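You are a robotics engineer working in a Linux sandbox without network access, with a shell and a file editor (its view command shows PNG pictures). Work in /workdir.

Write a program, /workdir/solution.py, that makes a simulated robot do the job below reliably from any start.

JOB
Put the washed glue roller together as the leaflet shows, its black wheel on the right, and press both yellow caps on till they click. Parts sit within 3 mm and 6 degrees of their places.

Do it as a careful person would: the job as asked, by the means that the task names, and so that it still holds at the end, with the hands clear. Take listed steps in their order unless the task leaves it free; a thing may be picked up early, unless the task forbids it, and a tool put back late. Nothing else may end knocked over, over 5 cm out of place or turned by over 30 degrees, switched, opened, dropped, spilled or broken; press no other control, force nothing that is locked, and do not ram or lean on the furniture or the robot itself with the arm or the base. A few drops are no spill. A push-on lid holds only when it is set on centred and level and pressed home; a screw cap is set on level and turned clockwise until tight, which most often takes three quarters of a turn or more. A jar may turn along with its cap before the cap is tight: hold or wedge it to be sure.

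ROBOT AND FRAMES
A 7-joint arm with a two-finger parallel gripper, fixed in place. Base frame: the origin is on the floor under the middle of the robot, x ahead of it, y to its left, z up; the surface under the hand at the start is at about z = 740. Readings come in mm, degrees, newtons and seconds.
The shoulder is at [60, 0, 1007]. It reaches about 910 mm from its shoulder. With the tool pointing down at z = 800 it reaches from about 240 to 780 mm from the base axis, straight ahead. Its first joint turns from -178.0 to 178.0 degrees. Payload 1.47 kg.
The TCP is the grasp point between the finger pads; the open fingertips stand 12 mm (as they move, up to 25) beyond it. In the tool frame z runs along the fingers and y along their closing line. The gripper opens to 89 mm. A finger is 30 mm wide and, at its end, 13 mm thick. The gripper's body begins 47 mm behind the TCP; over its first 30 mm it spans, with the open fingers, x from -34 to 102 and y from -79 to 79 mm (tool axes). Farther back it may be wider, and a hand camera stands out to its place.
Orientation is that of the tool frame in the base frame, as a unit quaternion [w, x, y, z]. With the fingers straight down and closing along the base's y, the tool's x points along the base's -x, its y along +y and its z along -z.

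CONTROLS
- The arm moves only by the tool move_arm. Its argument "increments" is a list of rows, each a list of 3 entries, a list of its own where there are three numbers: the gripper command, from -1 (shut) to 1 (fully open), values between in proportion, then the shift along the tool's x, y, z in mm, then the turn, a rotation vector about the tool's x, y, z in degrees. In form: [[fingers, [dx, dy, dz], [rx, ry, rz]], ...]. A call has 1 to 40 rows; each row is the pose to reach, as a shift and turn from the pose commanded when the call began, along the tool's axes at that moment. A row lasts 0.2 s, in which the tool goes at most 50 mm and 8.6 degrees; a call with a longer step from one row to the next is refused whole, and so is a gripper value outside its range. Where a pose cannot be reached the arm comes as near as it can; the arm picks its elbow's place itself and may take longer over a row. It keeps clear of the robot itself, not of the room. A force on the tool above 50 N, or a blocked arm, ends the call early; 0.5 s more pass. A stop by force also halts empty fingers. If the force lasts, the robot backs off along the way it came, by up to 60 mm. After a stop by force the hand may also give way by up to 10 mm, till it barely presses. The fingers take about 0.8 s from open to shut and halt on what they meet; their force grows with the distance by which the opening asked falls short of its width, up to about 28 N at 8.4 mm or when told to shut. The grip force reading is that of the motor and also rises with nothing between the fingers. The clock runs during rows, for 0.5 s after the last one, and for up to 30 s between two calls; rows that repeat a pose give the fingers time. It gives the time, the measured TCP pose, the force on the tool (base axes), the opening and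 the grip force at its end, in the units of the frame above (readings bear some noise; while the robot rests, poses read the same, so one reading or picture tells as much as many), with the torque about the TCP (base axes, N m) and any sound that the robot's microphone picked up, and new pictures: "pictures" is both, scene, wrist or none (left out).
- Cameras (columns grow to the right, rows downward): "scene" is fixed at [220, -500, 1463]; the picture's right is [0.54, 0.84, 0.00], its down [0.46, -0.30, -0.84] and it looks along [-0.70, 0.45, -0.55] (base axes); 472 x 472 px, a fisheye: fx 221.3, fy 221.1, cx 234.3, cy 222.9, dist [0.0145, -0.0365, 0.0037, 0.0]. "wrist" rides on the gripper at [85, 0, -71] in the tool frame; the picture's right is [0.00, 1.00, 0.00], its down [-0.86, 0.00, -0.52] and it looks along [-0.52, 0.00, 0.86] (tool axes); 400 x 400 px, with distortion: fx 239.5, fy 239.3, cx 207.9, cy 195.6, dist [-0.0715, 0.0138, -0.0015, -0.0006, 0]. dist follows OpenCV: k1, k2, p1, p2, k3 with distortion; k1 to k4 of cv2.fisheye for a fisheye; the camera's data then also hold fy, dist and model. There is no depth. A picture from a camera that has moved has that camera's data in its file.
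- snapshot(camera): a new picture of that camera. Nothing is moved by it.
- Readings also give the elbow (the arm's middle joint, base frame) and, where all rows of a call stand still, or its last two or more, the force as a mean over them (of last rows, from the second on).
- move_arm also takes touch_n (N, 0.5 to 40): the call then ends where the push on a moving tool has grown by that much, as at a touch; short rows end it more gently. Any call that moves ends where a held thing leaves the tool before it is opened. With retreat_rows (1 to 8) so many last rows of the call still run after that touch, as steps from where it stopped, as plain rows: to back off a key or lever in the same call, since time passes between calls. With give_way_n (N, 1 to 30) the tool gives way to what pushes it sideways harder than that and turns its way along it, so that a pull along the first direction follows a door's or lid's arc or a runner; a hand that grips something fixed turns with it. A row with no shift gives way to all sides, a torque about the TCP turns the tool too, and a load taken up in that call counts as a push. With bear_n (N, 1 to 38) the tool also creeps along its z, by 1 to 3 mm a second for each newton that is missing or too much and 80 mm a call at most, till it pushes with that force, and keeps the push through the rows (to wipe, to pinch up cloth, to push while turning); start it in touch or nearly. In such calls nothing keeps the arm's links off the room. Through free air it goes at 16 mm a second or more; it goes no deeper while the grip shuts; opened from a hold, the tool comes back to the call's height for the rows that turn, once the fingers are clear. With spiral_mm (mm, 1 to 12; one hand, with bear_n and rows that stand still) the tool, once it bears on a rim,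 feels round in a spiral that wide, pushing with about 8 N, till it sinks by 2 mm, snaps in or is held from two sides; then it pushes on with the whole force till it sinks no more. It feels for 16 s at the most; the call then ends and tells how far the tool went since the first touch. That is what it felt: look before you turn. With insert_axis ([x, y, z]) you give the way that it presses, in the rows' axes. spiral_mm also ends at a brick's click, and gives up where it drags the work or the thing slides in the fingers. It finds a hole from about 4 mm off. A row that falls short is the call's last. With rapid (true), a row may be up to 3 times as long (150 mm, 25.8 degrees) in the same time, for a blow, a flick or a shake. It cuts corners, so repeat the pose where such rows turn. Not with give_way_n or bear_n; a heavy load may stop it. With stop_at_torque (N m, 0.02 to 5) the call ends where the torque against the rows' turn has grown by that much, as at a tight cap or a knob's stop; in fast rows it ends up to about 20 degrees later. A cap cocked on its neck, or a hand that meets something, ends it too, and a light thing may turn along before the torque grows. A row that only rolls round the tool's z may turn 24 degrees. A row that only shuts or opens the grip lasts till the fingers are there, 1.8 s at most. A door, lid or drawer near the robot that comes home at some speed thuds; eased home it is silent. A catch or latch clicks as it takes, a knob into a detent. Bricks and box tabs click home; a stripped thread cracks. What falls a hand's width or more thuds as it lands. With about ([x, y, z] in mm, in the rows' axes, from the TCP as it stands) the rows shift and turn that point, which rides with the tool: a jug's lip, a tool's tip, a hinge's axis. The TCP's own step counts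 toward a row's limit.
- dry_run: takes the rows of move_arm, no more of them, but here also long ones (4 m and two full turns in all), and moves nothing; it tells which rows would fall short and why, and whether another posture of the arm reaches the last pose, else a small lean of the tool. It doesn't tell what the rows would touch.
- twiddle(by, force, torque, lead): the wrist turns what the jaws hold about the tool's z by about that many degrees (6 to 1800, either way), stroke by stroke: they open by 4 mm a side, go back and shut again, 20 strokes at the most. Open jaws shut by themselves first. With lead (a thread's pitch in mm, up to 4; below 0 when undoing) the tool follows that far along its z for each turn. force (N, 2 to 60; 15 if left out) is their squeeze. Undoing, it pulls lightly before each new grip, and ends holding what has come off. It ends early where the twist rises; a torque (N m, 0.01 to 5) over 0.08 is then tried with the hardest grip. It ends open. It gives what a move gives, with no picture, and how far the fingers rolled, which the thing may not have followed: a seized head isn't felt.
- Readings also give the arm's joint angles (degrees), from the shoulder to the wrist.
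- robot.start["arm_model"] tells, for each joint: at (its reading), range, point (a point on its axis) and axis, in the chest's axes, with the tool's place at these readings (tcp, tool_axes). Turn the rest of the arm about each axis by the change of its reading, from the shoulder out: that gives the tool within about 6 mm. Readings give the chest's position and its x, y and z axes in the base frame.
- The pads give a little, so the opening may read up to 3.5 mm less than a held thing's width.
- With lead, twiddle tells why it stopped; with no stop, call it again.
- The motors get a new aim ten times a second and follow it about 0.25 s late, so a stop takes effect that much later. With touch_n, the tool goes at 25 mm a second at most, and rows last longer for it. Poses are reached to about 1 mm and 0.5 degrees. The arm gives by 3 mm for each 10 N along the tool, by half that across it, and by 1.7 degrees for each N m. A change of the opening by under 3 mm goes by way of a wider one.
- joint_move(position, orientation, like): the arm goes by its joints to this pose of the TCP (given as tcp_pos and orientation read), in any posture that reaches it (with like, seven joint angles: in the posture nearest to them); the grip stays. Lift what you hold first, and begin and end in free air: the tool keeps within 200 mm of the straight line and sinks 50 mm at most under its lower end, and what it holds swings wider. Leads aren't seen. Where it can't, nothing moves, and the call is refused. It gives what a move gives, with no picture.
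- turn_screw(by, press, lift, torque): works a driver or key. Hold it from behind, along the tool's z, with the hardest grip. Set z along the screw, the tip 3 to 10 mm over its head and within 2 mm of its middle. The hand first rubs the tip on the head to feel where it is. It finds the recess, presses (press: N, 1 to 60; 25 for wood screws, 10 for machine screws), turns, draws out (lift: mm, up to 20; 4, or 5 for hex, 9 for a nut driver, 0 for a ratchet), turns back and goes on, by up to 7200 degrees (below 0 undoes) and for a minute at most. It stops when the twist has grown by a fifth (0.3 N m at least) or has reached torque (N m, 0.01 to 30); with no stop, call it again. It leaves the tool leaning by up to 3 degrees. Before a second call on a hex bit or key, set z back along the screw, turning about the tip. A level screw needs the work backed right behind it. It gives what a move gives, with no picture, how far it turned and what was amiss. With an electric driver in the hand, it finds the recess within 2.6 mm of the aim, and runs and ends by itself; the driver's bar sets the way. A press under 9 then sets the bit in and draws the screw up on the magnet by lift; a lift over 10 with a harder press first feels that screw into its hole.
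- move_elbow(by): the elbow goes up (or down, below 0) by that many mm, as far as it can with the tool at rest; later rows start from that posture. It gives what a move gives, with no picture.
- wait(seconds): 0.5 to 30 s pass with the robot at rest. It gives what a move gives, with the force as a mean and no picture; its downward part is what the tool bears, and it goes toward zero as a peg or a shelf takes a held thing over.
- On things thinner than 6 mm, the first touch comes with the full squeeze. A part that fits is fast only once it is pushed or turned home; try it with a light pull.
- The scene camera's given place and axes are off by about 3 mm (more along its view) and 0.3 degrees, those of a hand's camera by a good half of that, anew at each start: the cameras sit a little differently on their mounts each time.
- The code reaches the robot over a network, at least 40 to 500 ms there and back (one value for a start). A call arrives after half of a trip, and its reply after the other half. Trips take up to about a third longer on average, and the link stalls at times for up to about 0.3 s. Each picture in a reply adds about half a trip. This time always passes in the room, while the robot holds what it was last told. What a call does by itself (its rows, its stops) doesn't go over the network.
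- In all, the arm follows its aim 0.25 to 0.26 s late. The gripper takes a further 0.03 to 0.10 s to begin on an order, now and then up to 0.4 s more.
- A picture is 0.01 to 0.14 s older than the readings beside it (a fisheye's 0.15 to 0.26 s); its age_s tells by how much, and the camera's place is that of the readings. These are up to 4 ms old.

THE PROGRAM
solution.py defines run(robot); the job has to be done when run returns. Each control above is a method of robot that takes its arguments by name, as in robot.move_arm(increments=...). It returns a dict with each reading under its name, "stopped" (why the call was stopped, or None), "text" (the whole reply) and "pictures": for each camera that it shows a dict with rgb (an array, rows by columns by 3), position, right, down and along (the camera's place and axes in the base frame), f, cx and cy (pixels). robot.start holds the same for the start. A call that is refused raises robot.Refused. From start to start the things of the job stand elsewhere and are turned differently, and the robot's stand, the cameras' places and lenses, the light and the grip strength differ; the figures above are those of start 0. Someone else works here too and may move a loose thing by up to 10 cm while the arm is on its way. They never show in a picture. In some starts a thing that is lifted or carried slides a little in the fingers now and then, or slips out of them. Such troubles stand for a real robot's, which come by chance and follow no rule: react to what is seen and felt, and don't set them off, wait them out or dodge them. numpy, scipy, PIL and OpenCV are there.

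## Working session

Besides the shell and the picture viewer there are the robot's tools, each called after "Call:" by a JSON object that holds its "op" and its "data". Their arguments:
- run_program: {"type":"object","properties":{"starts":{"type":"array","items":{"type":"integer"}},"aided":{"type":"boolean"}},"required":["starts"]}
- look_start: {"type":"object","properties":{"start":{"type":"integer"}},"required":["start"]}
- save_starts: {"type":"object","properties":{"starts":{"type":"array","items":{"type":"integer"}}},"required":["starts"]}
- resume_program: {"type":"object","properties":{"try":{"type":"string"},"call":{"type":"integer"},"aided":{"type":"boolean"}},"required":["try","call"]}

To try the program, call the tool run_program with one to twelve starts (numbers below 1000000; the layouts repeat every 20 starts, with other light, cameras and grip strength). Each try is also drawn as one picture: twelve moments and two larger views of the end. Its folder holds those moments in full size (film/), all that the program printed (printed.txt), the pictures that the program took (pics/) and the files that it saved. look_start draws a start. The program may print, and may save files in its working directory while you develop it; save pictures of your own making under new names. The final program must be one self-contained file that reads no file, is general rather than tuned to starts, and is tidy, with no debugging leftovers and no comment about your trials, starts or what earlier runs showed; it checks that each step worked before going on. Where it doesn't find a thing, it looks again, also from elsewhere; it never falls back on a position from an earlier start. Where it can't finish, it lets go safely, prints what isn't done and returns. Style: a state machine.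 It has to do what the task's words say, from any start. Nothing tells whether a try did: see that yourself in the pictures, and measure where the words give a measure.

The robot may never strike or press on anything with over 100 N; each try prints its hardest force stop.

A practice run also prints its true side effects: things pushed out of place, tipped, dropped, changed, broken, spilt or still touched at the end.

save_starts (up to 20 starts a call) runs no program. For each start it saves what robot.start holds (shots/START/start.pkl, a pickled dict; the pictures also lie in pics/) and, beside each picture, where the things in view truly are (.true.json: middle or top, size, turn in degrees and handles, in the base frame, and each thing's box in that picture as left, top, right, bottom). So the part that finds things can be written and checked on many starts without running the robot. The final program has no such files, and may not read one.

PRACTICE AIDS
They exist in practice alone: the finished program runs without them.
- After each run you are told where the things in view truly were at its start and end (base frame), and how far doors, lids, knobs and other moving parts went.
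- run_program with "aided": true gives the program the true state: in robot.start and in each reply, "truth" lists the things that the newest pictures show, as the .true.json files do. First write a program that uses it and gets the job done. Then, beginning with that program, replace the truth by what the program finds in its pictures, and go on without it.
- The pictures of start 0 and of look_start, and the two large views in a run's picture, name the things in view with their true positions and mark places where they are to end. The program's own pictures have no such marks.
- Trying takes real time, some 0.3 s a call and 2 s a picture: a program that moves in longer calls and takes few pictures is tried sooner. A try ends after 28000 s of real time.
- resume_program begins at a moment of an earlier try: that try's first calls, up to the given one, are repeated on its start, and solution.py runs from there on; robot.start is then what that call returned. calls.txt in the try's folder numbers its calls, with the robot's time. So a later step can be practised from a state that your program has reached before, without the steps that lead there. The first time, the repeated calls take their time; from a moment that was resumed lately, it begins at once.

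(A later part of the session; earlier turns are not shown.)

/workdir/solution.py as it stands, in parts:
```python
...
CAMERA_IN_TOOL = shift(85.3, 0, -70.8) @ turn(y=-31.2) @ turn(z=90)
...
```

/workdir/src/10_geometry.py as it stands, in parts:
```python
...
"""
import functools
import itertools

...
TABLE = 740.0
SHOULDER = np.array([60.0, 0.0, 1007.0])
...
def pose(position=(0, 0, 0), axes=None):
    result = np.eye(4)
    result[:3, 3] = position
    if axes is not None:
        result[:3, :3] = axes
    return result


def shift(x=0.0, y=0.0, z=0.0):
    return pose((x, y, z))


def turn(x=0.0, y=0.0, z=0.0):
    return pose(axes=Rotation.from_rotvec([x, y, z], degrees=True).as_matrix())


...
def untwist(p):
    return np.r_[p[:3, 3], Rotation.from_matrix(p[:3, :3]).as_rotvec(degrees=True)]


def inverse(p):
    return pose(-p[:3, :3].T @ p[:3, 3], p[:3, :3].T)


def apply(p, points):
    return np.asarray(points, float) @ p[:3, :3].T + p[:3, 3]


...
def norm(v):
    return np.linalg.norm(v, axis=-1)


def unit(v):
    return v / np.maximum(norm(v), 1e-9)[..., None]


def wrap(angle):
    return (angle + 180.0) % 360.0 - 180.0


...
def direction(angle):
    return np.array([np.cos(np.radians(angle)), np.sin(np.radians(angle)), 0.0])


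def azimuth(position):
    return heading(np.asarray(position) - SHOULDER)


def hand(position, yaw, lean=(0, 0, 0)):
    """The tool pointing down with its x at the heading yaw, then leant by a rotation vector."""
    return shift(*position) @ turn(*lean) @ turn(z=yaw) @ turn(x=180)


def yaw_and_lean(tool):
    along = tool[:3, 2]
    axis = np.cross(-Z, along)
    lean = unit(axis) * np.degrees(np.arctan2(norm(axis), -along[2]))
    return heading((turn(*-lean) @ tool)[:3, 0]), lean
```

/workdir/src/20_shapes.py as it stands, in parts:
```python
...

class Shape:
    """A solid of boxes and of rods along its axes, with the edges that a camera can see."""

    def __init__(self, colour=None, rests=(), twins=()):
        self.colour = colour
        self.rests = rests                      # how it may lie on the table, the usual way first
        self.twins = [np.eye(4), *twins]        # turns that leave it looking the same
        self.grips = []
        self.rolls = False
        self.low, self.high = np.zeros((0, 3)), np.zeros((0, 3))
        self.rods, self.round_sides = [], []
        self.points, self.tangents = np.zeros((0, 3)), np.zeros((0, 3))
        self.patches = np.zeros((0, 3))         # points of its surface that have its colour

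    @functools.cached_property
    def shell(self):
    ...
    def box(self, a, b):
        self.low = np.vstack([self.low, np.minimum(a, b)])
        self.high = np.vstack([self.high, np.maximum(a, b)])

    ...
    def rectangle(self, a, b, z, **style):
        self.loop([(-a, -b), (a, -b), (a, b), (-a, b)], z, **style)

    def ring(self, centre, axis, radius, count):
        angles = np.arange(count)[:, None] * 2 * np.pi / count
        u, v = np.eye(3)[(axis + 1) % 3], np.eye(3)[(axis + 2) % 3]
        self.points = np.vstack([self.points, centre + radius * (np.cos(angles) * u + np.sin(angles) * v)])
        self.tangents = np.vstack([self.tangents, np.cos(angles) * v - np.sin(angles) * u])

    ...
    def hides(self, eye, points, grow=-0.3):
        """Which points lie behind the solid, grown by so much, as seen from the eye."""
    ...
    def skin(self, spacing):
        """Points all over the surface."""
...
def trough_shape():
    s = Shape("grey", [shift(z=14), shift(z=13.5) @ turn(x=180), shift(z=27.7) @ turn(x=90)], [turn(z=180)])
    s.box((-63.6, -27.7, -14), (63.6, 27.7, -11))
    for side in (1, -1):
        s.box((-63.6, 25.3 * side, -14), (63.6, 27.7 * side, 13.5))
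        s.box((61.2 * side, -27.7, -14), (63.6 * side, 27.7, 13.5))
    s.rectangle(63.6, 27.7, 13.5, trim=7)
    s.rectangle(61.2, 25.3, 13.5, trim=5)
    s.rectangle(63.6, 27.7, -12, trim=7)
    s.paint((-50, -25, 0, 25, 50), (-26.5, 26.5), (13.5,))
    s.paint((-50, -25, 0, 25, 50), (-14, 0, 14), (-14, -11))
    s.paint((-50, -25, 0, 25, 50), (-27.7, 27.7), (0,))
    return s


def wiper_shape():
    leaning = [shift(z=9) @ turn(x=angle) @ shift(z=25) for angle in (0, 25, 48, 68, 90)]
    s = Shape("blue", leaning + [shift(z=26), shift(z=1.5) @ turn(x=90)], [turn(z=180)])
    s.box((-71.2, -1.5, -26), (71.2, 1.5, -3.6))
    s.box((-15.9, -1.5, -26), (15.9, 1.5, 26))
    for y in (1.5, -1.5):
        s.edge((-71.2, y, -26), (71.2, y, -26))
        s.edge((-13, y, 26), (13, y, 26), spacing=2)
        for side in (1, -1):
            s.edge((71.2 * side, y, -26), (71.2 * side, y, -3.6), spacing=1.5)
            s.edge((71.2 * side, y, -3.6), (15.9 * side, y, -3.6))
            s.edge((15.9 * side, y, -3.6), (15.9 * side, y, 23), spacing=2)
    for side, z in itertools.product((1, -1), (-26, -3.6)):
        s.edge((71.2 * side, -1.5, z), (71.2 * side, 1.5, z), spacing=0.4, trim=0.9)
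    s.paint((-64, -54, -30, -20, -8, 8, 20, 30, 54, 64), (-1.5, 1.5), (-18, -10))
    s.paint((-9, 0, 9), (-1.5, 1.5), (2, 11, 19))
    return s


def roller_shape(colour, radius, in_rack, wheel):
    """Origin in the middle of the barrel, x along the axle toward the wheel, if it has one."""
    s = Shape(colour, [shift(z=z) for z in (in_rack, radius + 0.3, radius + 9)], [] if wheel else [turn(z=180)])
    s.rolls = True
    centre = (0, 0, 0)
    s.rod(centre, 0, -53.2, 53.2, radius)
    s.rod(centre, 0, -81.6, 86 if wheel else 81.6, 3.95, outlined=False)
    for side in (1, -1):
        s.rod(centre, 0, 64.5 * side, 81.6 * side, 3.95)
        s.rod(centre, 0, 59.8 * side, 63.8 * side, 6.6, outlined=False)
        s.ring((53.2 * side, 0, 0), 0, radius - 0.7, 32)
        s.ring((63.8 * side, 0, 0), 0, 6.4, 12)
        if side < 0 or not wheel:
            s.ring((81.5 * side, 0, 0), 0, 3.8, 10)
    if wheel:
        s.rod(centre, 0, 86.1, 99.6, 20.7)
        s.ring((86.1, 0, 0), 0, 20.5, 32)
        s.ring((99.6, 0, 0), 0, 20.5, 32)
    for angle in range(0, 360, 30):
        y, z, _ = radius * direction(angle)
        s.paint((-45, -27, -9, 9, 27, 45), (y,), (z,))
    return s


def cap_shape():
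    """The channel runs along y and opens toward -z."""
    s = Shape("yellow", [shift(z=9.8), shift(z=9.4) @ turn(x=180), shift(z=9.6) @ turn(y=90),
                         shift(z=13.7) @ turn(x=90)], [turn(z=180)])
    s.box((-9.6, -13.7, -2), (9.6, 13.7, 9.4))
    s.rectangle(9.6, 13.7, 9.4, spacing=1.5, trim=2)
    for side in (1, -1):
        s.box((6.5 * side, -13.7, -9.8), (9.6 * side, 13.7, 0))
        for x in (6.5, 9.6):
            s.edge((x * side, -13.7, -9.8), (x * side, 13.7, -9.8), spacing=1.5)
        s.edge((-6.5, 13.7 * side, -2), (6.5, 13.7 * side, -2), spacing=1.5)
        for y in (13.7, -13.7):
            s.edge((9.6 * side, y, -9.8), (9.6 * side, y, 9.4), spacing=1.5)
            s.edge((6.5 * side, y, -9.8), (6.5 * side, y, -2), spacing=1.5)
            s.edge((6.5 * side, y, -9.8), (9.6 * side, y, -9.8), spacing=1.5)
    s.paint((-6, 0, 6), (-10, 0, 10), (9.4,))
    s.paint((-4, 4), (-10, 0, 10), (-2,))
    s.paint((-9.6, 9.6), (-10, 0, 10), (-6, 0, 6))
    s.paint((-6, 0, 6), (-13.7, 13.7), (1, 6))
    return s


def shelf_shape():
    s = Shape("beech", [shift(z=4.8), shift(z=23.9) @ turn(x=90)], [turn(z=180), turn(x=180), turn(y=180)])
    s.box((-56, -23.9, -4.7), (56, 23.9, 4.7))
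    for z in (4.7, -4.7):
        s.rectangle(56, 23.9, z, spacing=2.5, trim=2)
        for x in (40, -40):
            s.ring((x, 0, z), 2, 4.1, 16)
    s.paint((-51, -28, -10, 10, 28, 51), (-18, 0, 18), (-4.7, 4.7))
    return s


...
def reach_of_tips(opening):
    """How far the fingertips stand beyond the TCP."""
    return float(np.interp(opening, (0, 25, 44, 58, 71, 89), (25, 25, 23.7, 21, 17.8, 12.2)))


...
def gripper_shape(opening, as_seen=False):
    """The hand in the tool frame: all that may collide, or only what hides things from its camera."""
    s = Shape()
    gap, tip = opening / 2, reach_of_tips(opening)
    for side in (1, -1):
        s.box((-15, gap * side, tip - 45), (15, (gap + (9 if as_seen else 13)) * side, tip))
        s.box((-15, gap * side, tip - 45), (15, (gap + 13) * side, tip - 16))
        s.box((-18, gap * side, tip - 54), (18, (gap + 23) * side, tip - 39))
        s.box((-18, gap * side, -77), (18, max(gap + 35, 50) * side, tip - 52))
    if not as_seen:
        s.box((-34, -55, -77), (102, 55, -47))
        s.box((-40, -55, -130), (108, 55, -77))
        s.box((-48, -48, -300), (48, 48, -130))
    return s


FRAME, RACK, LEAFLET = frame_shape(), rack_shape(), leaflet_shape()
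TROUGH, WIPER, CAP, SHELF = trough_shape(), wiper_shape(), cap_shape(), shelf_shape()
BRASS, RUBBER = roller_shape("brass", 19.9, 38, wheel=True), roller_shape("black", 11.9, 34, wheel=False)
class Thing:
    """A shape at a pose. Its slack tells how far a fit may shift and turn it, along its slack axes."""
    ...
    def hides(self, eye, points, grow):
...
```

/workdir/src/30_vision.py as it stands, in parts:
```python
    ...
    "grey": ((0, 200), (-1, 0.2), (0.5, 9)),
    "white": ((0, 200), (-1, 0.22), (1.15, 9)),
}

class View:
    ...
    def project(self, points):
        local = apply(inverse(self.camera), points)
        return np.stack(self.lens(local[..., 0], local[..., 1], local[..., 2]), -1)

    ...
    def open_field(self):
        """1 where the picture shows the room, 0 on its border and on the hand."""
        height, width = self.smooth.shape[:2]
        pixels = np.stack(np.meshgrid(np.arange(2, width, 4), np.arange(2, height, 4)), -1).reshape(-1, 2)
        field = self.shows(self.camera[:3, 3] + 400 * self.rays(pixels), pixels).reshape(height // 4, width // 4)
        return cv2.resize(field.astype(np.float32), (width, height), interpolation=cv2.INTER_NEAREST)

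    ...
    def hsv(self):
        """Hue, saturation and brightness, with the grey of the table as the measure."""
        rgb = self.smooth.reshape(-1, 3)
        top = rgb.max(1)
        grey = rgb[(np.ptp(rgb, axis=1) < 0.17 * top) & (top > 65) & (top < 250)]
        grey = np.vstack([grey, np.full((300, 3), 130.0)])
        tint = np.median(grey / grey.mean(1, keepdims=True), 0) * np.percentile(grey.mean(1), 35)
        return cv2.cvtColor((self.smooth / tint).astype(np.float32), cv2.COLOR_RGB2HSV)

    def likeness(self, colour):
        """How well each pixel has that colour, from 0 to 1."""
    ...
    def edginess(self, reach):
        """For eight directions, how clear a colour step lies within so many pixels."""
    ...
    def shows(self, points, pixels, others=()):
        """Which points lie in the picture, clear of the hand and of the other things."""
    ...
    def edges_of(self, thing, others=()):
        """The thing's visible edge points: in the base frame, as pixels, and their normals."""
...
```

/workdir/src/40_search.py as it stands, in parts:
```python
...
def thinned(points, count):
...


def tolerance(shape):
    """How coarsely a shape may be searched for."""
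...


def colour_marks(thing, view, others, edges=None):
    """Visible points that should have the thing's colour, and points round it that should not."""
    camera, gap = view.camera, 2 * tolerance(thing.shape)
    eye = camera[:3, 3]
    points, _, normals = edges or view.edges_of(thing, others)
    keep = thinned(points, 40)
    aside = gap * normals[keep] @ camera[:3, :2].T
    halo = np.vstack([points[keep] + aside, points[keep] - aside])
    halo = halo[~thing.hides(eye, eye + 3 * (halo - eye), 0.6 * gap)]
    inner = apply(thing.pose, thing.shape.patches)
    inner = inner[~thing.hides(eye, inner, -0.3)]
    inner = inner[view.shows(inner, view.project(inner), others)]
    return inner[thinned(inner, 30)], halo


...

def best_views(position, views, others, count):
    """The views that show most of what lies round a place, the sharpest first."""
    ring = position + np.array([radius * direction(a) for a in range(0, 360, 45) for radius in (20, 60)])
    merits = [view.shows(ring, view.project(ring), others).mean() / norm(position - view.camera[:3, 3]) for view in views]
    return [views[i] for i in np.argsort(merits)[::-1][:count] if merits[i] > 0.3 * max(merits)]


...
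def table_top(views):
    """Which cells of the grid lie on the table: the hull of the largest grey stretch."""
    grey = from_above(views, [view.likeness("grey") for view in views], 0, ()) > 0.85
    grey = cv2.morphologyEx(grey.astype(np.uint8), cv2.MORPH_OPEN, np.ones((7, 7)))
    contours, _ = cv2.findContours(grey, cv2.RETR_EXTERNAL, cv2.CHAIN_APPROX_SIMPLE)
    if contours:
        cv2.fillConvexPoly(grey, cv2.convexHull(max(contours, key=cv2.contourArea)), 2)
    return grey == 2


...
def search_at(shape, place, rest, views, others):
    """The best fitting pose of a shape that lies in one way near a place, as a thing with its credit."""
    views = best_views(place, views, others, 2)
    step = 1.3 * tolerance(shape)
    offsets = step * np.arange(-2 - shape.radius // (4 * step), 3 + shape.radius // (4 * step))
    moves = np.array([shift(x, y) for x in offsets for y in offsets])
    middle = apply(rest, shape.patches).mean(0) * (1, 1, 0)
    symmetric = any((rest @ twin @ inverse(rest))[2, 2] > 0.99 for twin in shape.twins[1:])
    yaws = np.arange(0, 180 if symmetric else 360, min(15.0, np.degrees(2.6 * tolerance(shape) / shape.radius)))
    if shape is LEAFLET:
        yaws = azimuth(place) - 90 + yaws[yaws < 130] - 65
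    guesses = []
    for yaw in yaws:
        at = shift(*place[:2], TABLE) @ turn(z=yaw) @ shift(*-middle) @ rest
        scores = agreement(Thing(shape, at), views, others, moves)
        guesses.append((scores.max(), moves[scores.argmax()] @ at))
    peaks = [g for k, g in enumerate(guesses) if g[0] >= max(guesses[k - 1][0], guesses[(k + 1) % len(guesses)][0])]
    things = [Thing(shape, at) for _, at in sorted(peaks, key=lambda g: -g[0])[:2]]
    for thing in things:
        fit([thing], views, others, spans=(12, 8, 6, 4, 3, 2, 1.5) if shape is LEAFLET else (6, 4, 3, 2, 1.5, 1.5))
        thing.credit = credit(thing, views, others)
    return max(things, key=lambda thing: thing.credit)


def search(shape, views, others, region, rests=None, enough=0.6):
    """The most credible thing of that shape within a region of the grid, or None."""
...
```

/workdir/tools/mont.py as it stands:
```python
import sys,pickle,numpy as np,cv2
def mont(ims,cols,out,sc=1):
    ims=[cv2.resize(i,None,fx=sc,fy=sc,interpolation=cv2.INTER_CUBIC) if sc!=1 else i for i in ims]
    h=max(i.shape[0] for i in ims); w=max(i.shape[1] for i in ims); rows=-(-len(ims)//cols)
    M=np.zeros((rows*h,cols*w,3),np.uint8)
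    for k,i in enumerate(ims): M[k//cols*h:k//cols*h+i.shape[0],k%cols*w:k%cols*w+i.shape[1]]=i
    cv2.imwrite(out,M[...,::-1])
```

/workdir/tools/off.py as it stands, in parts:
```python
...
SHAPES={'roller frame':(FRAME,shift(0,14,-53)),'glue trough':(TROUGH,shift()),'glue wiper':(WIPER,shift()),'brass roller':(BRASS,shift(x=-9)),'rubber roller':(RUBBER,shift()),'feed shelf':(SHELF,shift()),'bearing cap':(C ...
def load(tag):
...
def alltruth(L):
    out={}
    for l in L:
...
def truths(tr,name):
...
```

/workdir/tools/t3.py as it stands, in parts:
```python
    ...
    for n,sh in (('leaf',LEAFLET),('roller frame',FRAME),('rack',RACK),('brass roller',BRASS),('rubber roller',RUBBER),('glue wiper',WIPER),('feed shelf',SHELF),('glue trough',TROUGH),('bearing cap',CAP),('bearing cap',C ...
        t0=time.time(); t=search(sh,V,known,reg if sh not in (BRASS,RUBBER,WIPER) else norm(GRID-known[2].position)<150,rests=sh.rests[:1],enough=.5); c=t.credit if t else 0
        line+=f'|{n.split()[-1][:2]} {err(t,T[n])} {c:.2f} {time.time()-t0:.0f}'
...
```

View /workdir/out/a.png

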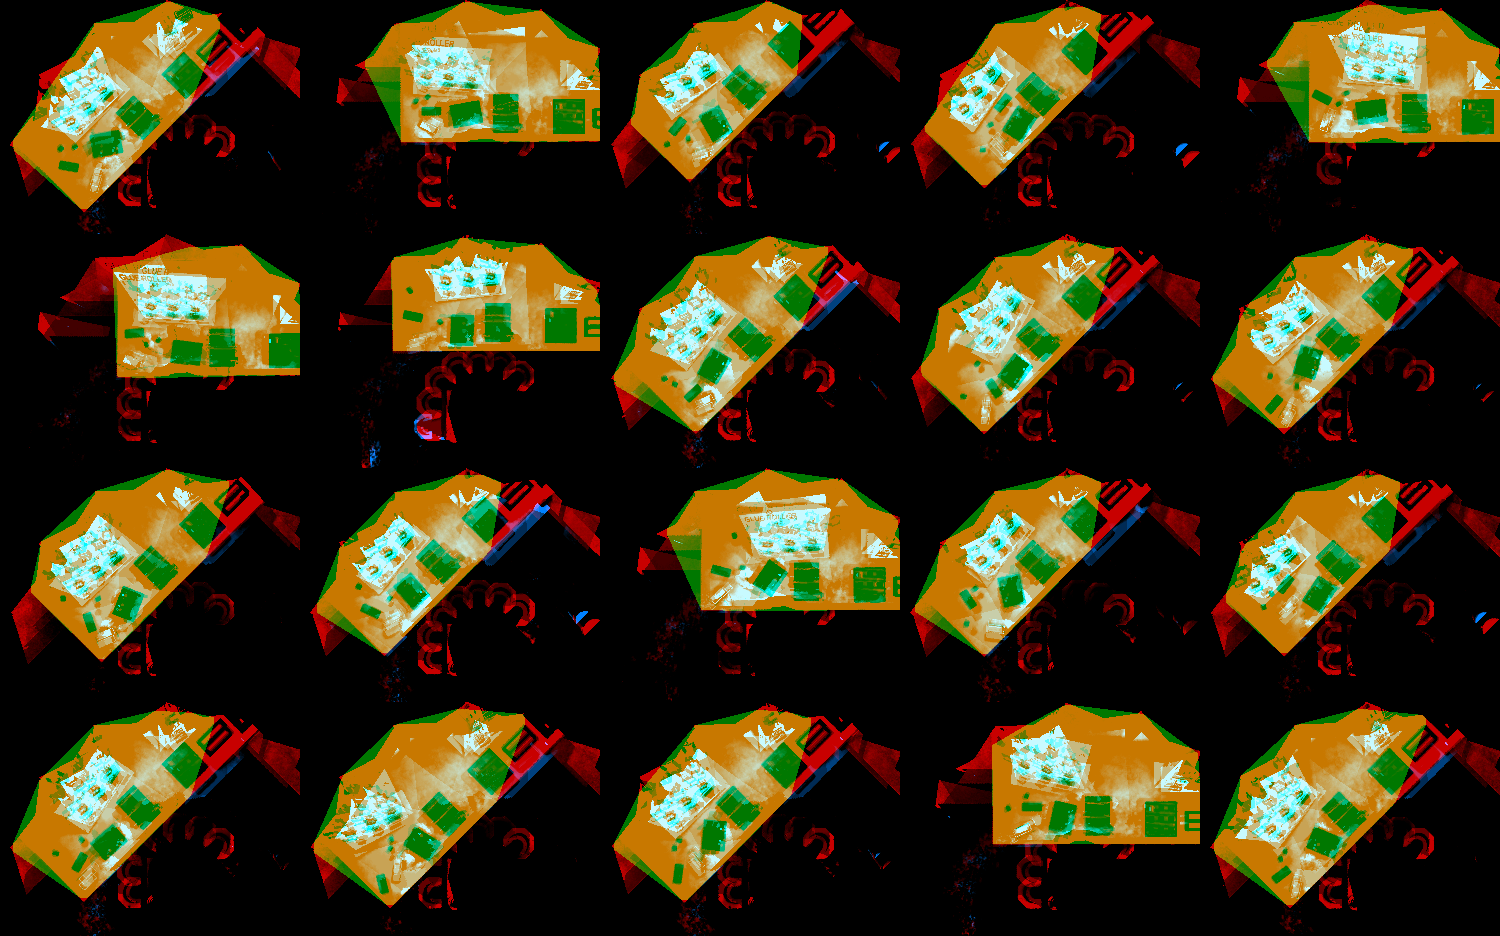

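```bash
cd /workdir && cat > tools/t5.py <<'EOF'
exec(open('/workdir/tools/off.py').read())
ims=[]
for s,k in ((121,3),(121,4),(136,2),(137,2),(132,2),(134,1),(130,5),(125,3)):
    V,L=load(f'start{s}'); v=V[k]
    rgb=v.smooth.reshape(-1,3); top=rgb.max(1)
    grey=rgb[(np.ptp(rgb,axis=1)<.17*top)&(top>65)&(top<250)]
    w=(grey[:,0]-grey[:,2])/grey[:,1]; w0=np.percentile(w,25)
    W=(v.smooth[...,0]-v.smooth[...,2])/(v.smooth[...,1]+1)-w0
    g=(v.smooth[...,1]*2-v.smooth[...,0]-v.smooth[...,2])/(v.smooth[...,1]+1); g0=np.percentile((2*grey[:,1]-grey[:,0]-grey[:,2])/grey[:,1],65)
    ims+=[v.data['rgb'][:345],np.clip(np.stack([W*1500+60,60-(g-g0)*1500,v.hsv[...,2]*100],-1),0,255).astype(np.uint8)[:345]]
mont(ims,4,'out/a.png',.9)
EOF
python3 tools/t5.py
```

```text
(no output)
```

View /workdir/out/a.png

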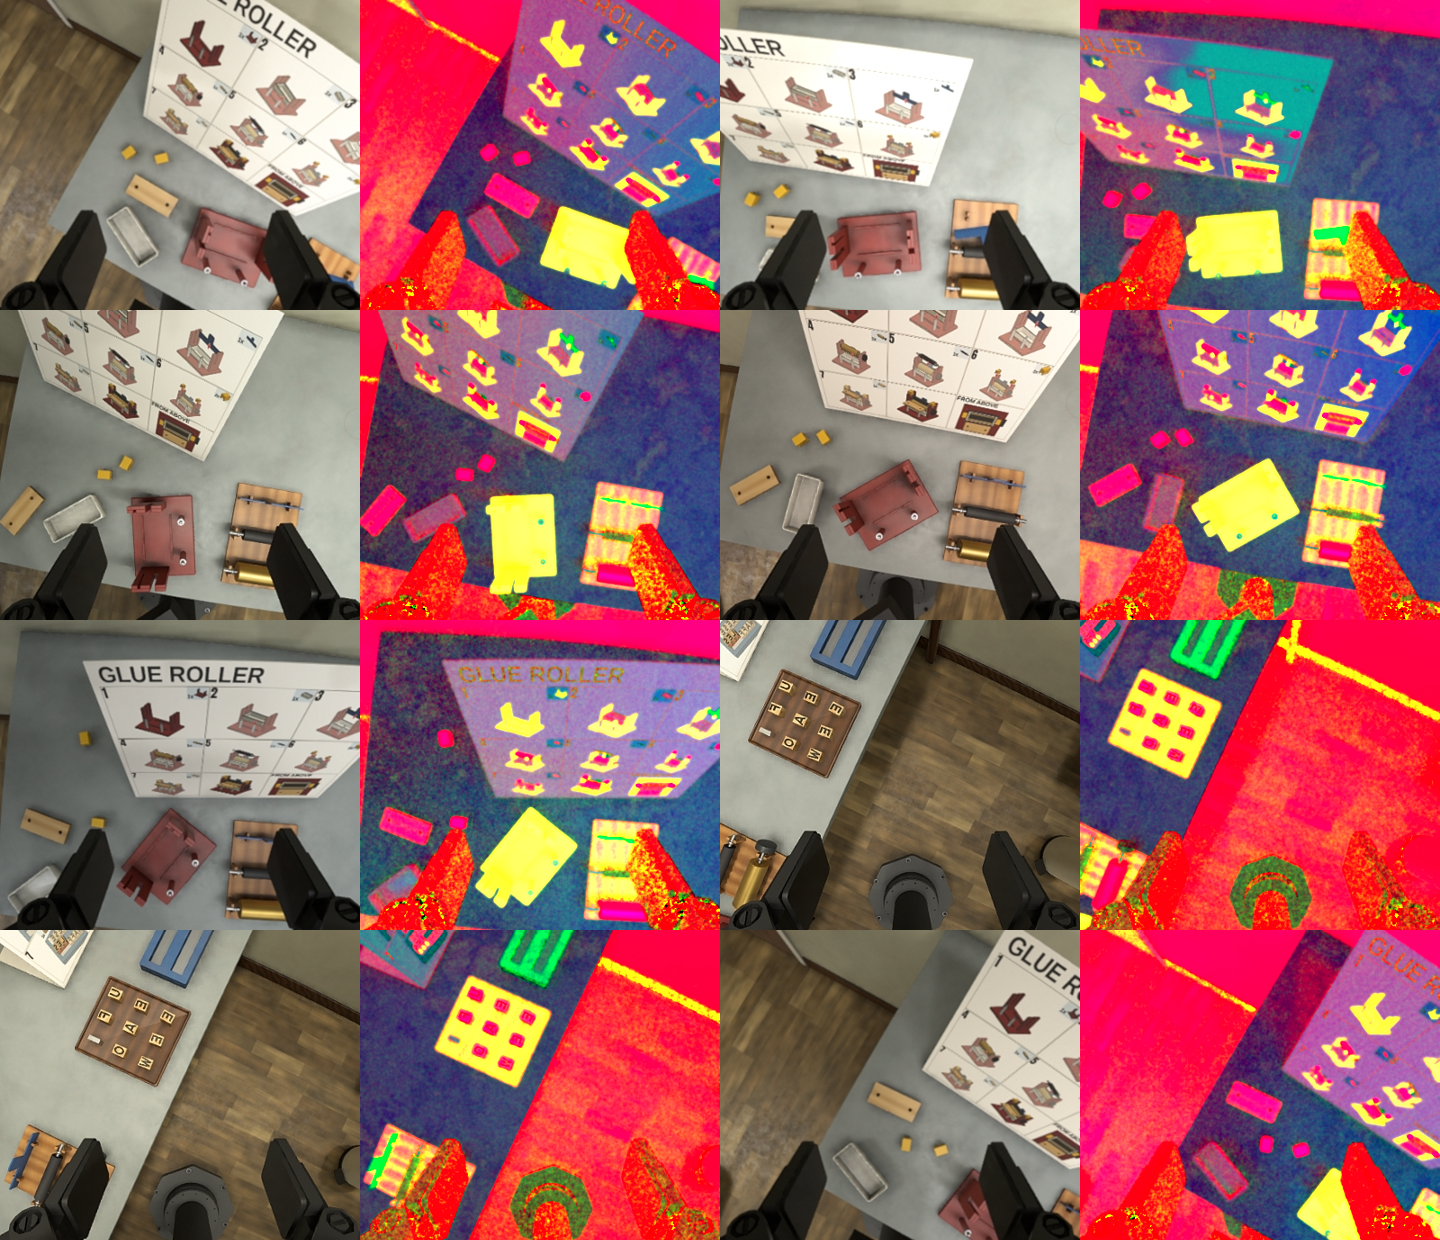

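```bash
cd /workdir && python3 - <<'EOF'
p='src/30_vision.py'; s=open(p).read()
s=s.replace('''        grey = np.vstack([grey, np.full((300, 3), 130.0)])
        tint = np.median(grey / grey.mean(1, keepdims=True), 0) * np.percentile(grey.mean(1), 35)
''','''        grey = np.vstack([grey, np.full((300, 3), 130.0)])
        warmth = grey[:, 0] / grey[:, 2]
        grey = grey[warmth <= np.percentile(warmth, 45)]
        tint = np.median(grey / grey.mean(1, keepdims=True), 0) * np.percentile(grey.mean(1), 45)
''')
s=s.replace('''    "white": ((0, 200), (-1, 0.22), (1.15, 9)),
''','''    "white": ((0, 200), (-1, 0.22), (1.28, 9)),
    "table": ((0, 200), (-1, 0.11), (0.5, 9)),
''')
open(p,'w').write(s)
p='src/40_search.py'; s=open(p).read()
a=s.index('def colour_marks'); b=s.index('def best_views')
s=s[:a]+'''def colour_marks(thing, view, others, edges):
    """Visible points with the colour they should have: on the thing, on its mark, and round it."""
    camera, shape, gap = view.camera, thing.shape, 2 * tolerance(thing.shape)
    eye = camera[:3, 3]
    marks = []
    for colour, local in ((shape.colour, shape.patches), ("black", shape.black_patches)):
        points = apply(thing.pose, local)
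        points = points[~thing.hides(eye, points, -0.3) & view.shows(points, view.project(points), others)]
        marks.append((points[thinned(points, 30)], view.likeness(colour)))
    points, _, normals = edges
    keep = thinned(points, 40)
    aside = gap * normals[keep] @ camera[:3, :2].T
    halo = np.vstack([points[keep] + aside, points[keep] - aside])
    around = view.likeness("grey") if shape.colour == "grey" else view.open_field - view.likeness(shape.colour)
    return marks + [(halo[~thing.hides(eye, eye + 3 * (halo - eye), 0.6 * gap)], around)]


def agreement(thing, views, others, moves=np.eye(4)[None]):
    """How well edges and colours agree with the thing after each of the moves (in the base frame)."""
    sums, counts = np.zeros((2, 4, len(moves)))
    for view in views:
        edges = points, _, normals = view.edges_of(thing, others)
        if len(points) < 8:
            continue
        keep = thinned(points, 70)
        layers = np.round(np.degrees(np.arctan2(normals[keep, 1], normals[keep, 0])) / 22.5).astype(int) % 8
        reach = tolerance(thing.shape) * view.data["f"] / norm(thing.position - view.camera[:3, 3])
        outline = points[keep], view.edginess(int(np.clip(round(reach), 1, 7)))
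        for k, (marks, image) in enumerate([outline] + colour_marks(thing, view, others, edges)):
            spots = view.spots(marks, moves)
            counts[k] += view.open_field.take(spots).sum(1)
            sums[k] += image.take(spots + (0 if k else layers * view.open_field.size)).sum(1)
    edge, inner = sums[0] / (counts[0] + 12), sums[1] / (counts[1] + 1)
    black, halo = (sums[2:] + 1) / (counts[2:] + 1)
    return edge, (0.05 + 0.95 * inner) * (0.4 + 0.6 * black) * (0.2 + 0.8 * halo)


def credit(thing, views, others):
    """How sure it is that a fitted thing is there, from 0 to 1."""
    return thing.support * thing.seen / (thing.seen + 8) * agreement(thing, views, others)[1][0]


'''+s[b:]
s=s.replace('scores = agreement(Thing(shape, at), views, others, moves)','scores = np.multiply(*agreement(Thing(shape, at), views, others, moves))')
s=s.replace('[view.likeness("grey") for view in views], 0, ()) > 0.85','[view.likeness("table") for view in views], 0, ()) > 0.7')
s=s.replace('views = best_views(place, views, others, 2)','views = best_views(place, views, others, 3)')
s=s.replace('agreement(Thing(shape, at), views, others, moves))','agreement(Thing(shape, at), views[:2], others, moves))')
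open(p,'w').write(s)
p='src/20_shapes.py'; s=open(p).read()
s=s.replace('''that have its colour
''','''that have its colour
        self.black_patches = np.zeros((0, 3))
''')
s=s.replace('''        s.ring((99.6, 0, 0), 0, 20.5, 32)
''','''        s.ring((99.6, 0, 0), 0, 20.5, 32)
        s.black_patches = np.array([(93, *20.7 * direction(angle)[:2]) for angle in range(0, 360, 15)])
''')
open(p,'w').write(s)
p='tools/t3.py'; s=open(p).read()
s=s.replace("enough=.5)","enough=.45 if sh in(BRASS,RUBBER,WIPER) else .55)")
open(p,'w').write(s)
EOF
export OMP_NUM_THREADS=1 OPENBLAS_NUM_THREADS=1; (python3 tools/t3.py "range(120,130)" >out/1.txt & python3 tools/t3.py "range(130,140)" > out/2.txt; wait); cat out/1.txt out/2.txt
```

```text
120 |le   2/0  0.73 3|fr   1/0  0.88 8|ra   2/1  0.73 15|ro   1/0  0.50 7|ro   1/0  0.69 3|wi   1/0  0.21 11|sh   2/0  0.87 2|tr   4/0  0.67 3|ca   1/1  0.80 3|ca   1/0  0.72 2
121 |le   2/0  0.44 9|fr   3/0  0.79 6|ra   3/0  0.53 28|ro   5/0  0.34 26|ro   3/1  0.55 2|wi  12/0  0.39 9|sh   4/0  0.92 2|tr   6/0  0.71 3|ca   3/1  0.59 1|ca   3/3  0.61 1
122 |le    ? 0.67 2|fr   4/0  0.89 6|ra   3/1  0.73 8|ro   4/0  0.40 20|ro   4/0  0.52 2|wi   4/0  0.55 2|sh   4/0  0.85 1|tr  13/1  0.56 2|ca   4/2  0.71 1|ca   3/1  0.65 1
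123 |le    ? 0.91 1|fr   1/0  0.89 4|ra   2/0  0.83 6|ro   2/0  0.39 19|ro   1/0  0.51 1|wi   2/0  0.52 2|sh   1/0  0.87 1|tr   1/0  0.71 3|ca   1/0  0.72 1|ca   2/1  0.72 1
124 |le   1/0  0.70 1|fr   2/0  0.77 4|ra   4/0  0.72 4|ro   6/3  0.27 15|ro   2/0  0.54 1|wi   2/1  0.24 5|sh   4/0  0.85 1|tr   4/0  0.56 1|ca   3/0  0.64 1|ca   3/0  0.65 1
125 |le   4/0  0.64 1|fr   4/0  0.80 4|ra   5/0  0.76 3|ro   5/0  0.39 16|ro   5/0  0.50 1|wi   8/0  0.12 7|sh   3/1  0.92 1|tr  18/0  0.55 2|ca   3/1  0.56 2|ca   3/3  0.49 4
126 |le   2/0  0.85 1|fr   2/0  0.82 4|ra   2/0  0.64 13|ro   7/1  0.32 21|ro   2/0  0.55 2|wi   6/0  0.27 9|sh   2/0  0.95 1|tr   6/0  0.65 2|ca   1/1  0.73 1|ca   2/2  0.66 1
127 |le   0/0  0.80 1|fr   1/1  0.92 5|ra   1/0  0.83 6|ro   7/4  0.30 19|ro   1/0  0.63 1|wi   2/1  0.29 6|sh   1/0  0.96 1|tr   2/0  0.77 1|ca   0/0  0.76 1|ca   1/0  0.78 1
128 |le   1/0  0.57 1|fr   2/0  0.89 4|ra   1/1  0.69 6|ro   1/0  0.41 16|ro   1/0  0.52 2|wi   4/2  0.22 7|sh   1/0  0.89 1|tr   3/0  0.71 2|ca   1/4  0.72 1|ca   2/1  0.64 1
129 |le   3/0  0.75 1|fr   1/0  0.88 5|ra   2/0  0.72 7|ro   1/0  0.42 14|ro   2/0  0.53 2|wi   4/1  0.37 9|sh   1/0  0.96 1|tr  12/0  0.49 7|ca   1/2  0.78 1|ca   1/1  0.53 5
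130 |le   9/0  0.58 2|fr   4/1  0.83 7|ra   2/0  0.80 27|ro   3/0  0.43 32|ro   2/0  0.49 3|wi   3/0  0.40 11|sh   2/0  0.90 2|tr 991/22 0.60 3|ca   1/0  0.76 2|ca   2/1  0.77 2
131 |le   3/0  0.79 3|fr   3/0  0.89 10|ra   2/1  0.68 11|ro   2/1  0.37 27|ro   2/0  0.53 2|wi   1/0  0.41 10|sh   3/0  0.90 2|tr   8/1  0.75 2|ca   3/0  0.84 1|ca   3/1  0.57 1
132 |le   3/0  0.53 5|fr   4/0  0.86 5|ra   4/0  0.69 4|ro   5/2  0.30 22|ro   3/0  0.56 2|wi   4/1  0.20 6|sh   2/1  0.76 1|tr   3/0  0.59 1|ca   2/1  0.67 1|ca   2/4  0.59 1
133 |le    ? 0.77 1|fr   3/0  0.90 4|ra   3/0  0.77 6|ro   5/2  0.38 18|ro   3/0  0.51 2|wi   3/0  0.36 9|sh   2/0  0.96 1|tr   8/0  0.67 2|ca   2/0  0.72 1|ca   2/1  0.74 1
134 |le    ? 0.69 1|fr   2/0  0.93 5|ra   2/1  0.85 8|ro   1/0  0.45 22|ro   2/0  0.51 2|wi   1/0  0.54 2|sh   2/0  0.93 1|tr   3/1  0.75 3|ca   2/1  0.78 1|ca   1/0  0.72 1
135 |le   3/0  0.79 2|fr   3/0  0.92 5|ra   3/0  0.83 6|ro   3/0  0.36 19|ro   3/0  0.51 2|wi   5/0  0.35 9|sh   3/0  0.97 1|tr 1024/2  0.50 6|ca   4/1  0.84 1|ca   4/2  0.79 1
136 |le   1/0  0.51 4|fr   1/0  0.86 5|ra   2/1  0.61 7|ro   2/0  0.38 14|ro   1/0  0.71 1|wi  13/0  0.18 6|sh   1/0  0.92 1|tr  15/0  0.58 1|ca   2/1  0.74 1|ca   1/1  0.69 1
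137 |le   2/0  0.66 1|fr   3/0  0.90 4|ra   1/1  0.77 6|ro   2/0  0.39 20|ro   1/1  0.49 2|wi   1/0  0.32 6|sh   2/0  0.87 1|tr   6/1  0.66 1|ca   2/3  0.58 1|ca   2/1  0.76 1
138 |le   1/0  0.57 1|fr   1/0  0.87 5|ra   1/0  0.68 3|ro   0/0  0.49 3|ro   1/0  0.60 1|wi   2/0  0.17 7|sh   1/0  0.95 1|tr   2/1  0.55 7|ca   2/0  0.74 1|ca   1/1  0.70 1
139 |le   1/1  0.71 1|fr   1/1  0.86 5|ra   1/0  0.76 8|ro   2/0  0.45 7|ro   1/0  0.68 2|wi  18/1  0.13 9|sh   1/0  0.93 1|tr  11/0  0.70 2|ca   1/1  0.66 1|ca   1/1  0.70 1
```

```bash
cd /workdir && python3 - <<'EOF'
p='src/20_shapes.py'; s=open(p).read()
s=s.replace('''class Shape:''','''# A way to grip a shape: the fingers close along one of its axes, on faces that are so wide apart,
# at one of the anchors. Their tips sink below the anchor; the faces rise above it.
Grip = collections.namedtuple("Grip", "axis width anchors sinks rise cost")


class Shape:''',1)
s=s.replace('''    s.rectangle(63.6, 27.7, 13.5, trim=7)
''','''    s.grips = [Grip(1, 56, [(0, 0, 0), (-18, 0, 0), (18, 0, 0)], (4, 0), 13, 0),
               Grip(2, 28, [(0, 14, 0), (0, -14, 0)], (4,), 13, 2)]
    s.rectangle(63.6, 27.7, 13.5, trim=7)
''')
s=s.replace('''    for y in (1.5, -1.5):
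''','''    s.grips = [Grip(1, 3, [(0, 0, 13)], (10, 13, 6), 13, 0),
               Grip(0, 32, [(0, 0, 10)], (7, 4), 3, 3), Grip(0, 32, [(0, 0, 8)], (1.2,), 1.5, 6)]
    for y in (1.5, -1.5):
''')
s=s.replace('''    s.rolls = True
''','''    s.rolls = True
    s.grips = [Grip(1, 2 * radius, [(x, 0, 0) for x in (10 * wheel, 24, -20, 36, -35)], (8, 6), 1, 0)]
''')
s=s.replace('''    s.rectangle(9.6, 13.7, 9.4, spacing=1.5, trim=2)
''','''    s.grips = [Grip(axis, width, [(0, 0, 0)], (4, 7, 1), 10, cost) for axis, width, cost in ((0, 20, 0), (1, 28, 3), (2, 20, 5))]
    s.rectangle(9.6, 13.7, 9.4, spacing=1.5, trim=2)
''')
s=s.replace('''    for z in (4.7, -4.7):
''','''    s.grips = [Grip(1, 48, [(0, 0, 0), (-12, 0, 0), (12, 0, 0)], (2.8,), 4.7, 0), Grip(2, 10, [(0, 10, 0), (0, -10, 0)], (4,), 13, 2)]
    for z in (4.7, -4.7):
''')
s=s.replace('''        s.box((-34, -55, -77), (102, 55, -47))
        s.box((-40, -55, -130), (108, 55, -77))
        s.box((-48, -48, -300), (48, 48, -130))
''','''        s.box((-37, -58, -77), (105, 58, -44))
        s.box((-43, -58, -130), (111, 58, -77))
        s.box((-55, -55, -300), (55, 55, -130))
''')
open(p,'w').write(s)
p='src/10_geometry.py'; s=open(p).read()
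s=s.replace('import functools\n','import collections\nimport functools\n')
open(p,'w').write(s)
EOF
cat > src/45_plan.py <<'EOF'


# ---------------------------------------------------------------- planning

UPPER_ARM, FOREARM, FOREARM_DROOP, WRIST_OFFSET, HAND_LENGTH = 297.7, 351.2, 12.75, 76.0, 247.0
TILTS = (0, 6, -6, 12, -12, 18, -18, 24, -24, 30, -30, 37, -37, 45, -45, 53, -53, 60, -60)

# A grasp as planned: the tool's pose, where the part is to go, how far above that it is let go,
# how wide the faces are apart, and how much wider the fingers open on the way in.
Plan = collections.namedtuple("Plan", "tool goal drop width spare cost")


def lean_of(tool):
    return float(np.degrees(np.arccos(np.clip(-tool[2, 2], -1, 1))))


def wrist_of(tool):
    """The wrist's place from the shoulder with the elbow up, and how far the hand is bent down there."""
    along = tool[:3, 2]
    flange = tool[:3, 3] - HAND_LENGTH * along - SHOULDER
    outward = unit(flange * (1, 1, 0))
    forearm, bend = outward, 90.0
    for _ in range(3):
        wrist = flange - np.sign(bend) * WRIST_OFFSET * unit(forearm - (forearm @ along) * along)
        span = norm(wrist)
        inner = np.arccos(np.clip((FOREARM ** 2 + span ** 2 - UPPER_ARM ** 2) / (2 * FOREARM * span), -1, 1))
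        pitch = np.arcsin(wrist[2] / span) - inner - np.radians(FOREARM_DROOP)
        forearm = np.cos(pitch) * outward + np.sin(pitch) * Z
        bend = np.degrees(pitch - np.arctan2(along[2], along @ outward))
    return wrist, bend


def strain(tool):
    """How awkward a pose is for the arm; infinite where it is out of reach."""
    wrist, bend = wrist_of(tool)
    roll = abs(wrap(yaw_and_lean(tool)[0] - azimuth(tool[:3, 3])))
    if not 130 < norm(wrist[:2]) < norm(wrist) + 1 < 640 or roll > 160:
        return np.inf
    return max(0, (roll - 100) / 40) ** 2 + max(0, (norm(wrist) - 605) / 25) ** 2 + min(max(0, (15 - bend) / 10), 4)


@functools.cache
def hand_points(opening):
    shape = gripper_shape(opening)
    fine, coarse = shape.skin(3.0), shape.skin(9.0)
    return np.vstack([fine[fine[:, 2] > -16], coarse[coarse[:, 2] <= -16]])


def clearance(points, things):
    """How near the points come to any of the things; the leaflet counts as nearer than it is."""
    return min([30.0] + [thing.clearance(points, 45.0) - 10 * (thing.shape is LEAFLET) for thing in things])


def room_for(tools, opening, things):
    """The least clearance of the hand at these poses; below 0 also where it meets the table."""
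    least = 30.0
    for tool in tools:
        points = apply(tool, hand_points(round(opening)))
        least = min(least, clearance(points, things), 30 * (points[:, 2].min() - TABLE))
        if least < 0:
            break
    return least


def grasps(part):
    """All ways to set the fingers on a part as it lies: the tool's pose, the width and a cost."""
    across, back = np.meshgrid(np.linspace(-15, 15, 31), np.linspace(-30, 0, 31))
    for grip in part.shape.grips:
        closing = part.pose[:3, grip.axis]
        if abs(closing[2]) > 0.65:
            continue
        down = unit(closing[2] * closing - Z)
        for tilt, (j, sink) in itertools.product(TILTS, enumerate(grip.sinks)):
            cosine, sine, _ = direction(tilt)
            depth = back * cosine - across * sine
            touching = depth > depth.max() - sink - grip.rise
            offset = (-(across * cosine + back * sine)[touching].mean(), 0, sink - depth.max())
            for sign, (i, anchor) in itertools.product((1, -1), enumerate(grip.anchors)):
                upright = pose(apply(part.pose, anchor), np.c_[sign * np.cross(closing, down), sign * closing, down])
                tool = upright @ shift(*offset) @ turn(y=tilt) @ shift(z=-reach_of_tips(grip.width))
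                yield tool, grip.width, grip.cost + 0.3 * i + 0.5 * j


def way_in(tool, width, part, things):
    """The spare opening with which the hand gets to a grasp, and its clearance there."""
    approach = [tool @ shift(z=-back) for back in (0, 8, 20, 45)]
    lift = [shift(z=up) @ tool for up in (0, 15, 40)]
    least = room_for(lift, width, things)
    if least < 1 or room_for([tool], width + 6, [part]) < 1:
        return 0, -1.0
    options = [(spare, min(least, room_for(approach, min(width + spare, 89), things))) for spare in (20, 14, 9)]
    return max(options, key=lambda option: min(option[1], 4) + 0.25 * option[0] - 99 * (option[1] < 1))


def way_out(tool, width, things, drops):
    """The lowest drop at which the hand can let go at that pose and leave, and its clearance there."""
    for drop in drops:
        at = shift(z=drop) @ tool
        least = room_for([at] + [at @ shift(z=-back) for back in (10, 30)], width + 7, things)
        if least > 1.2:
            least = min(least, room_for([shift(z=up) @ at for up in (0, 10, 25, 50)], width, things))
        if least > 1.2:
            return drop, least
    return 0, -1.0


def plan_move(part, goals, things, drops=(0,), most_lean=62, shunned=()):
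    """The best grasp that takes a part to one of the goals, each a pose with a cost; or None."""
    options = []
    for tool, width, cost in grasps(part):
        cost += (lean_of(tool) / 25) ** 2 + strain(tool) + strain(tool @ shift(z=-70))
        cost += sum(4 for other in shunned if norm(untwist(inverse(other) @ tool)) < 20)
        if cost < np.inf:
            for goal, extra in goals:
                end = goal @ inverse(part.pose) @ tool
                if lean_of(end) < most_lean:
                    options.append((cost + extra + (lean_of(end) / 16) ** 2, tool, width, goal, end))
    best, entries = None, {}
    for cost, tool, width, goal, end in sorted(options, key=lambda option: option[0]):
        if best and cost > best.cost:
            break
        cost += strain(end) + strain(shift(z=100) @ end) / 2
        if cost == np.inf or best and cost > best.cost:
            continue
        if id(tool) not in entries:
            entries[id(tool)] = way_in(tool, width, part, things)
        spare, near = entries[id(tool)]
        drop, nearer = way_out(end, width, things, drops) if near >= 1 else (0, -1.0)
        if nearer > 0:
            cost += 0.12 * drop + 0.08 * (20 - spare) + 0.5 * max(0, 4 - near) + 0.3 * max(0, 3 - nearer)
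            if best is None or cost < best.cost:
                best = Plan(tool, goal, drop, width, spare, cost)
    return best


def likenesses(shape, at):
    """The poses in which a shape looks the same as at that one."""
    rolls = range(-30, 31, 10) if shape.rolls else (0,)
    return [at @ twin @ turn(x=roll) for twin in shape.twins for roll in rolls]


def levelled(shape, at):
    """The same pose, a roller being rolled so that its y lies level."""
    if not shape.rolls or abs(at[2, 0]) > 0.95:
        return at
    y = unit(np.cross(Z, at[:3, 0]))
    return pose(at[:3, 3], np.c_[at[:3, 0], y, np.cross(at[:3, 0], y)])


def viewpoint(target, yaw, distance, slant):
    """The tool pose whose camera looks at the target, so far off the vertical, from the heading yaw."""
    tool = hand((0, 0, 0), yaw) @ turn(y=31.2 - slant)
    camera = tool @ CAMERA_IN_TOOL
    return shift(*(target - distance * camera[:3, 2] - camera[:3, 3])) @ tool


def viewpoints(target, distance, count, things, blinds, taken=()):
    """Clear tool poses that show the target past the blinds from different sides."""
    ring = target + np.array([15 * direction(angle) + 8 * Z for angle in range(0, 360, 60)])
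    options = []
    for roll, slant, farther in itertools.product(range(-135, 136, 30), (31, 16, 0, -15), (0, 50, 110)):
        tool = viewpoint(target, azimuth(target) + roll, distance + farther, slant)
        cost = strain(tool) + (31 - slant) / 30 + farther / 50 + abs(roll) / 200
        if cost < np.inf:
            eye = (tool @ CAMERA_IN_TOOL)[:3, 3]
            hidden = np.any([np.zeros(len(ring))] + [blind.hides(eye, ring, 1.0) for blind in blinds], 0)
            options.append((cost + 6 * hidden.mean(), unit(target - eye), tool))
    chosen, sights = [], [unit(target - view.camera[:3, 3]) for view in taken]
    while options and len(chosen) < count:
        options.sort(key=lambda o: o[0] + 6 * sum(max(0, 0.75 - norm(o[1] - sight)) for sight in sights))
        _, sight, tool = options.pop(0)
        if room_for([tool], 89, things) > 15:
            chosen.append(tool)
            sights.append(sight)
    return sorted(chosen, key=lambda tool: wrap(yaw_and_lean(tool)[0] - azimuth(target)))
EOF
cat > tools/t6.py <<'EOF'
exec(open('/workdir/tools/off.py').read())
LEAF={122:(632,586,-54),123:None,133:(670,541,-37),134:None}
for s in eval(sys.argv[1]):
    V,L=load(f'start{s}'); tr=alltruth(L)
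    T={n:truths(tr,n) for n in SHAPES}
    rack=Thing(RACK,shift(z=-34)@T['rubber roller'][0].pose)
    lf=[Thing(LEAFLET,shift(*t['centre'][:2],740)@turn(z=t['yaw'])@shift(y=-96)@turn(x=-30)) for t in tr if t['name']=='roller leaflet'] or [search(LEAFLET,V,[],table_top(V))]
    if s==121: w=T['glue wiper'][0]; w.pose=w.pose@turn(x=51)
    F=T['roller frame'][0]
    steps=[(T['glue trough'][0],shift(z=26),(0,)),(T['glue wiper'][0],shift(0,24.5,74),(0,10,20)),(T['brass roller'][0],shift(z=56),range(0,27,2)),(T['rubber roller'][0],shift(z=88),(0,3,6)),(T['bearing cap'][0],shift(72,0,109),(0,)),(T['bearing cap'][1],shift(-72,0,109),(0,)),(T['feed shelf'][0],shift(0,-56,71),(0,))]
    things=[F,rack]+lf+[p for p,_,_ in steps]; line=f'{s}'
    for p,seat,drops in steps:
        t0=time.time(); pl=plan_move(p,[(g,0) for g in likenesses(p.shape,F.pose@seat)],[t for t in things if t is not p],drops)
        if pl:
            end=pl.goal@inverse(p.pose)@pl.tool
            line+=f' |{p.shape.colour[:3]} w{pl.width:.0f}+{pl.spare} L{lean_of(pl.tool):.0f}/{lean_of(end):.0f} d{pl.drop} c{pl.cost:.0f} {time.time()-t0:.0f}s'
        else: line+=f' |{p.shape.colour[:3]} NONE {time.time()-t0:.0f}s'
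        p.pose=F.pose@seat
    print(line,flush=True)
EOF
export OMP_NUM_THREADS=1 OPENBLAS_NUM_THREADS=1; (timeout 500 python3 tools/t6.py "range(120,130)" >out/1.txt & timeout 500 python3 tools/t6.py "range(130,140)" > out/2.txt; wait); cat out/1.txt out/2.txt
```

```text
120 |gre w56+20 L12/12 d0 c1 8s |blu w3+20 L0/0 d0 c0 1s |bra w40+20 L0/10 d20 c4 151s |bla w24+20 L0/0 d0 c1 14s |yel w28+20 L12/12 d0 c5 2s |yel w20+20 L0/0 d0 c0 1s |bee NONE 6s
121 |gre w56+20 L12/12 d0 c2 4s |blu w32+20 L30/21 d0 c12 2s |bra w40+20 L0/10 d20 c4 201s |bla w24+20 L0/0 d0 c1 12s |yel w20+20 L6/6 d0 c0 0s |yel w20+20 L0/0 d0 c0 0s |bee NONE 13s
130 |gre w56+20 L12/12 d0 c1 3s |blu w3+20 L0/0 d0 c0 1s |bra w40+20 L0/10 d20 c4 188s |bla w24+20 L0/0 d0 c1 11s |yel w20+20 L37/37 d0 c10 1s |yel w20+20 L0/0 d0 c0 1s |bee NONE 15s
131 |gre w56+20 L12/12 d0 c1 3s |blu w3+20 L0/0 d0 c0 1s |bra w40+20 L0/10 d20 c4 109s |bla w24+20 L0/0 d0 c1 12s |yel NONE 0s |yel w20+20 L0/0 d0 c0 1s |bee NONE 5s
```

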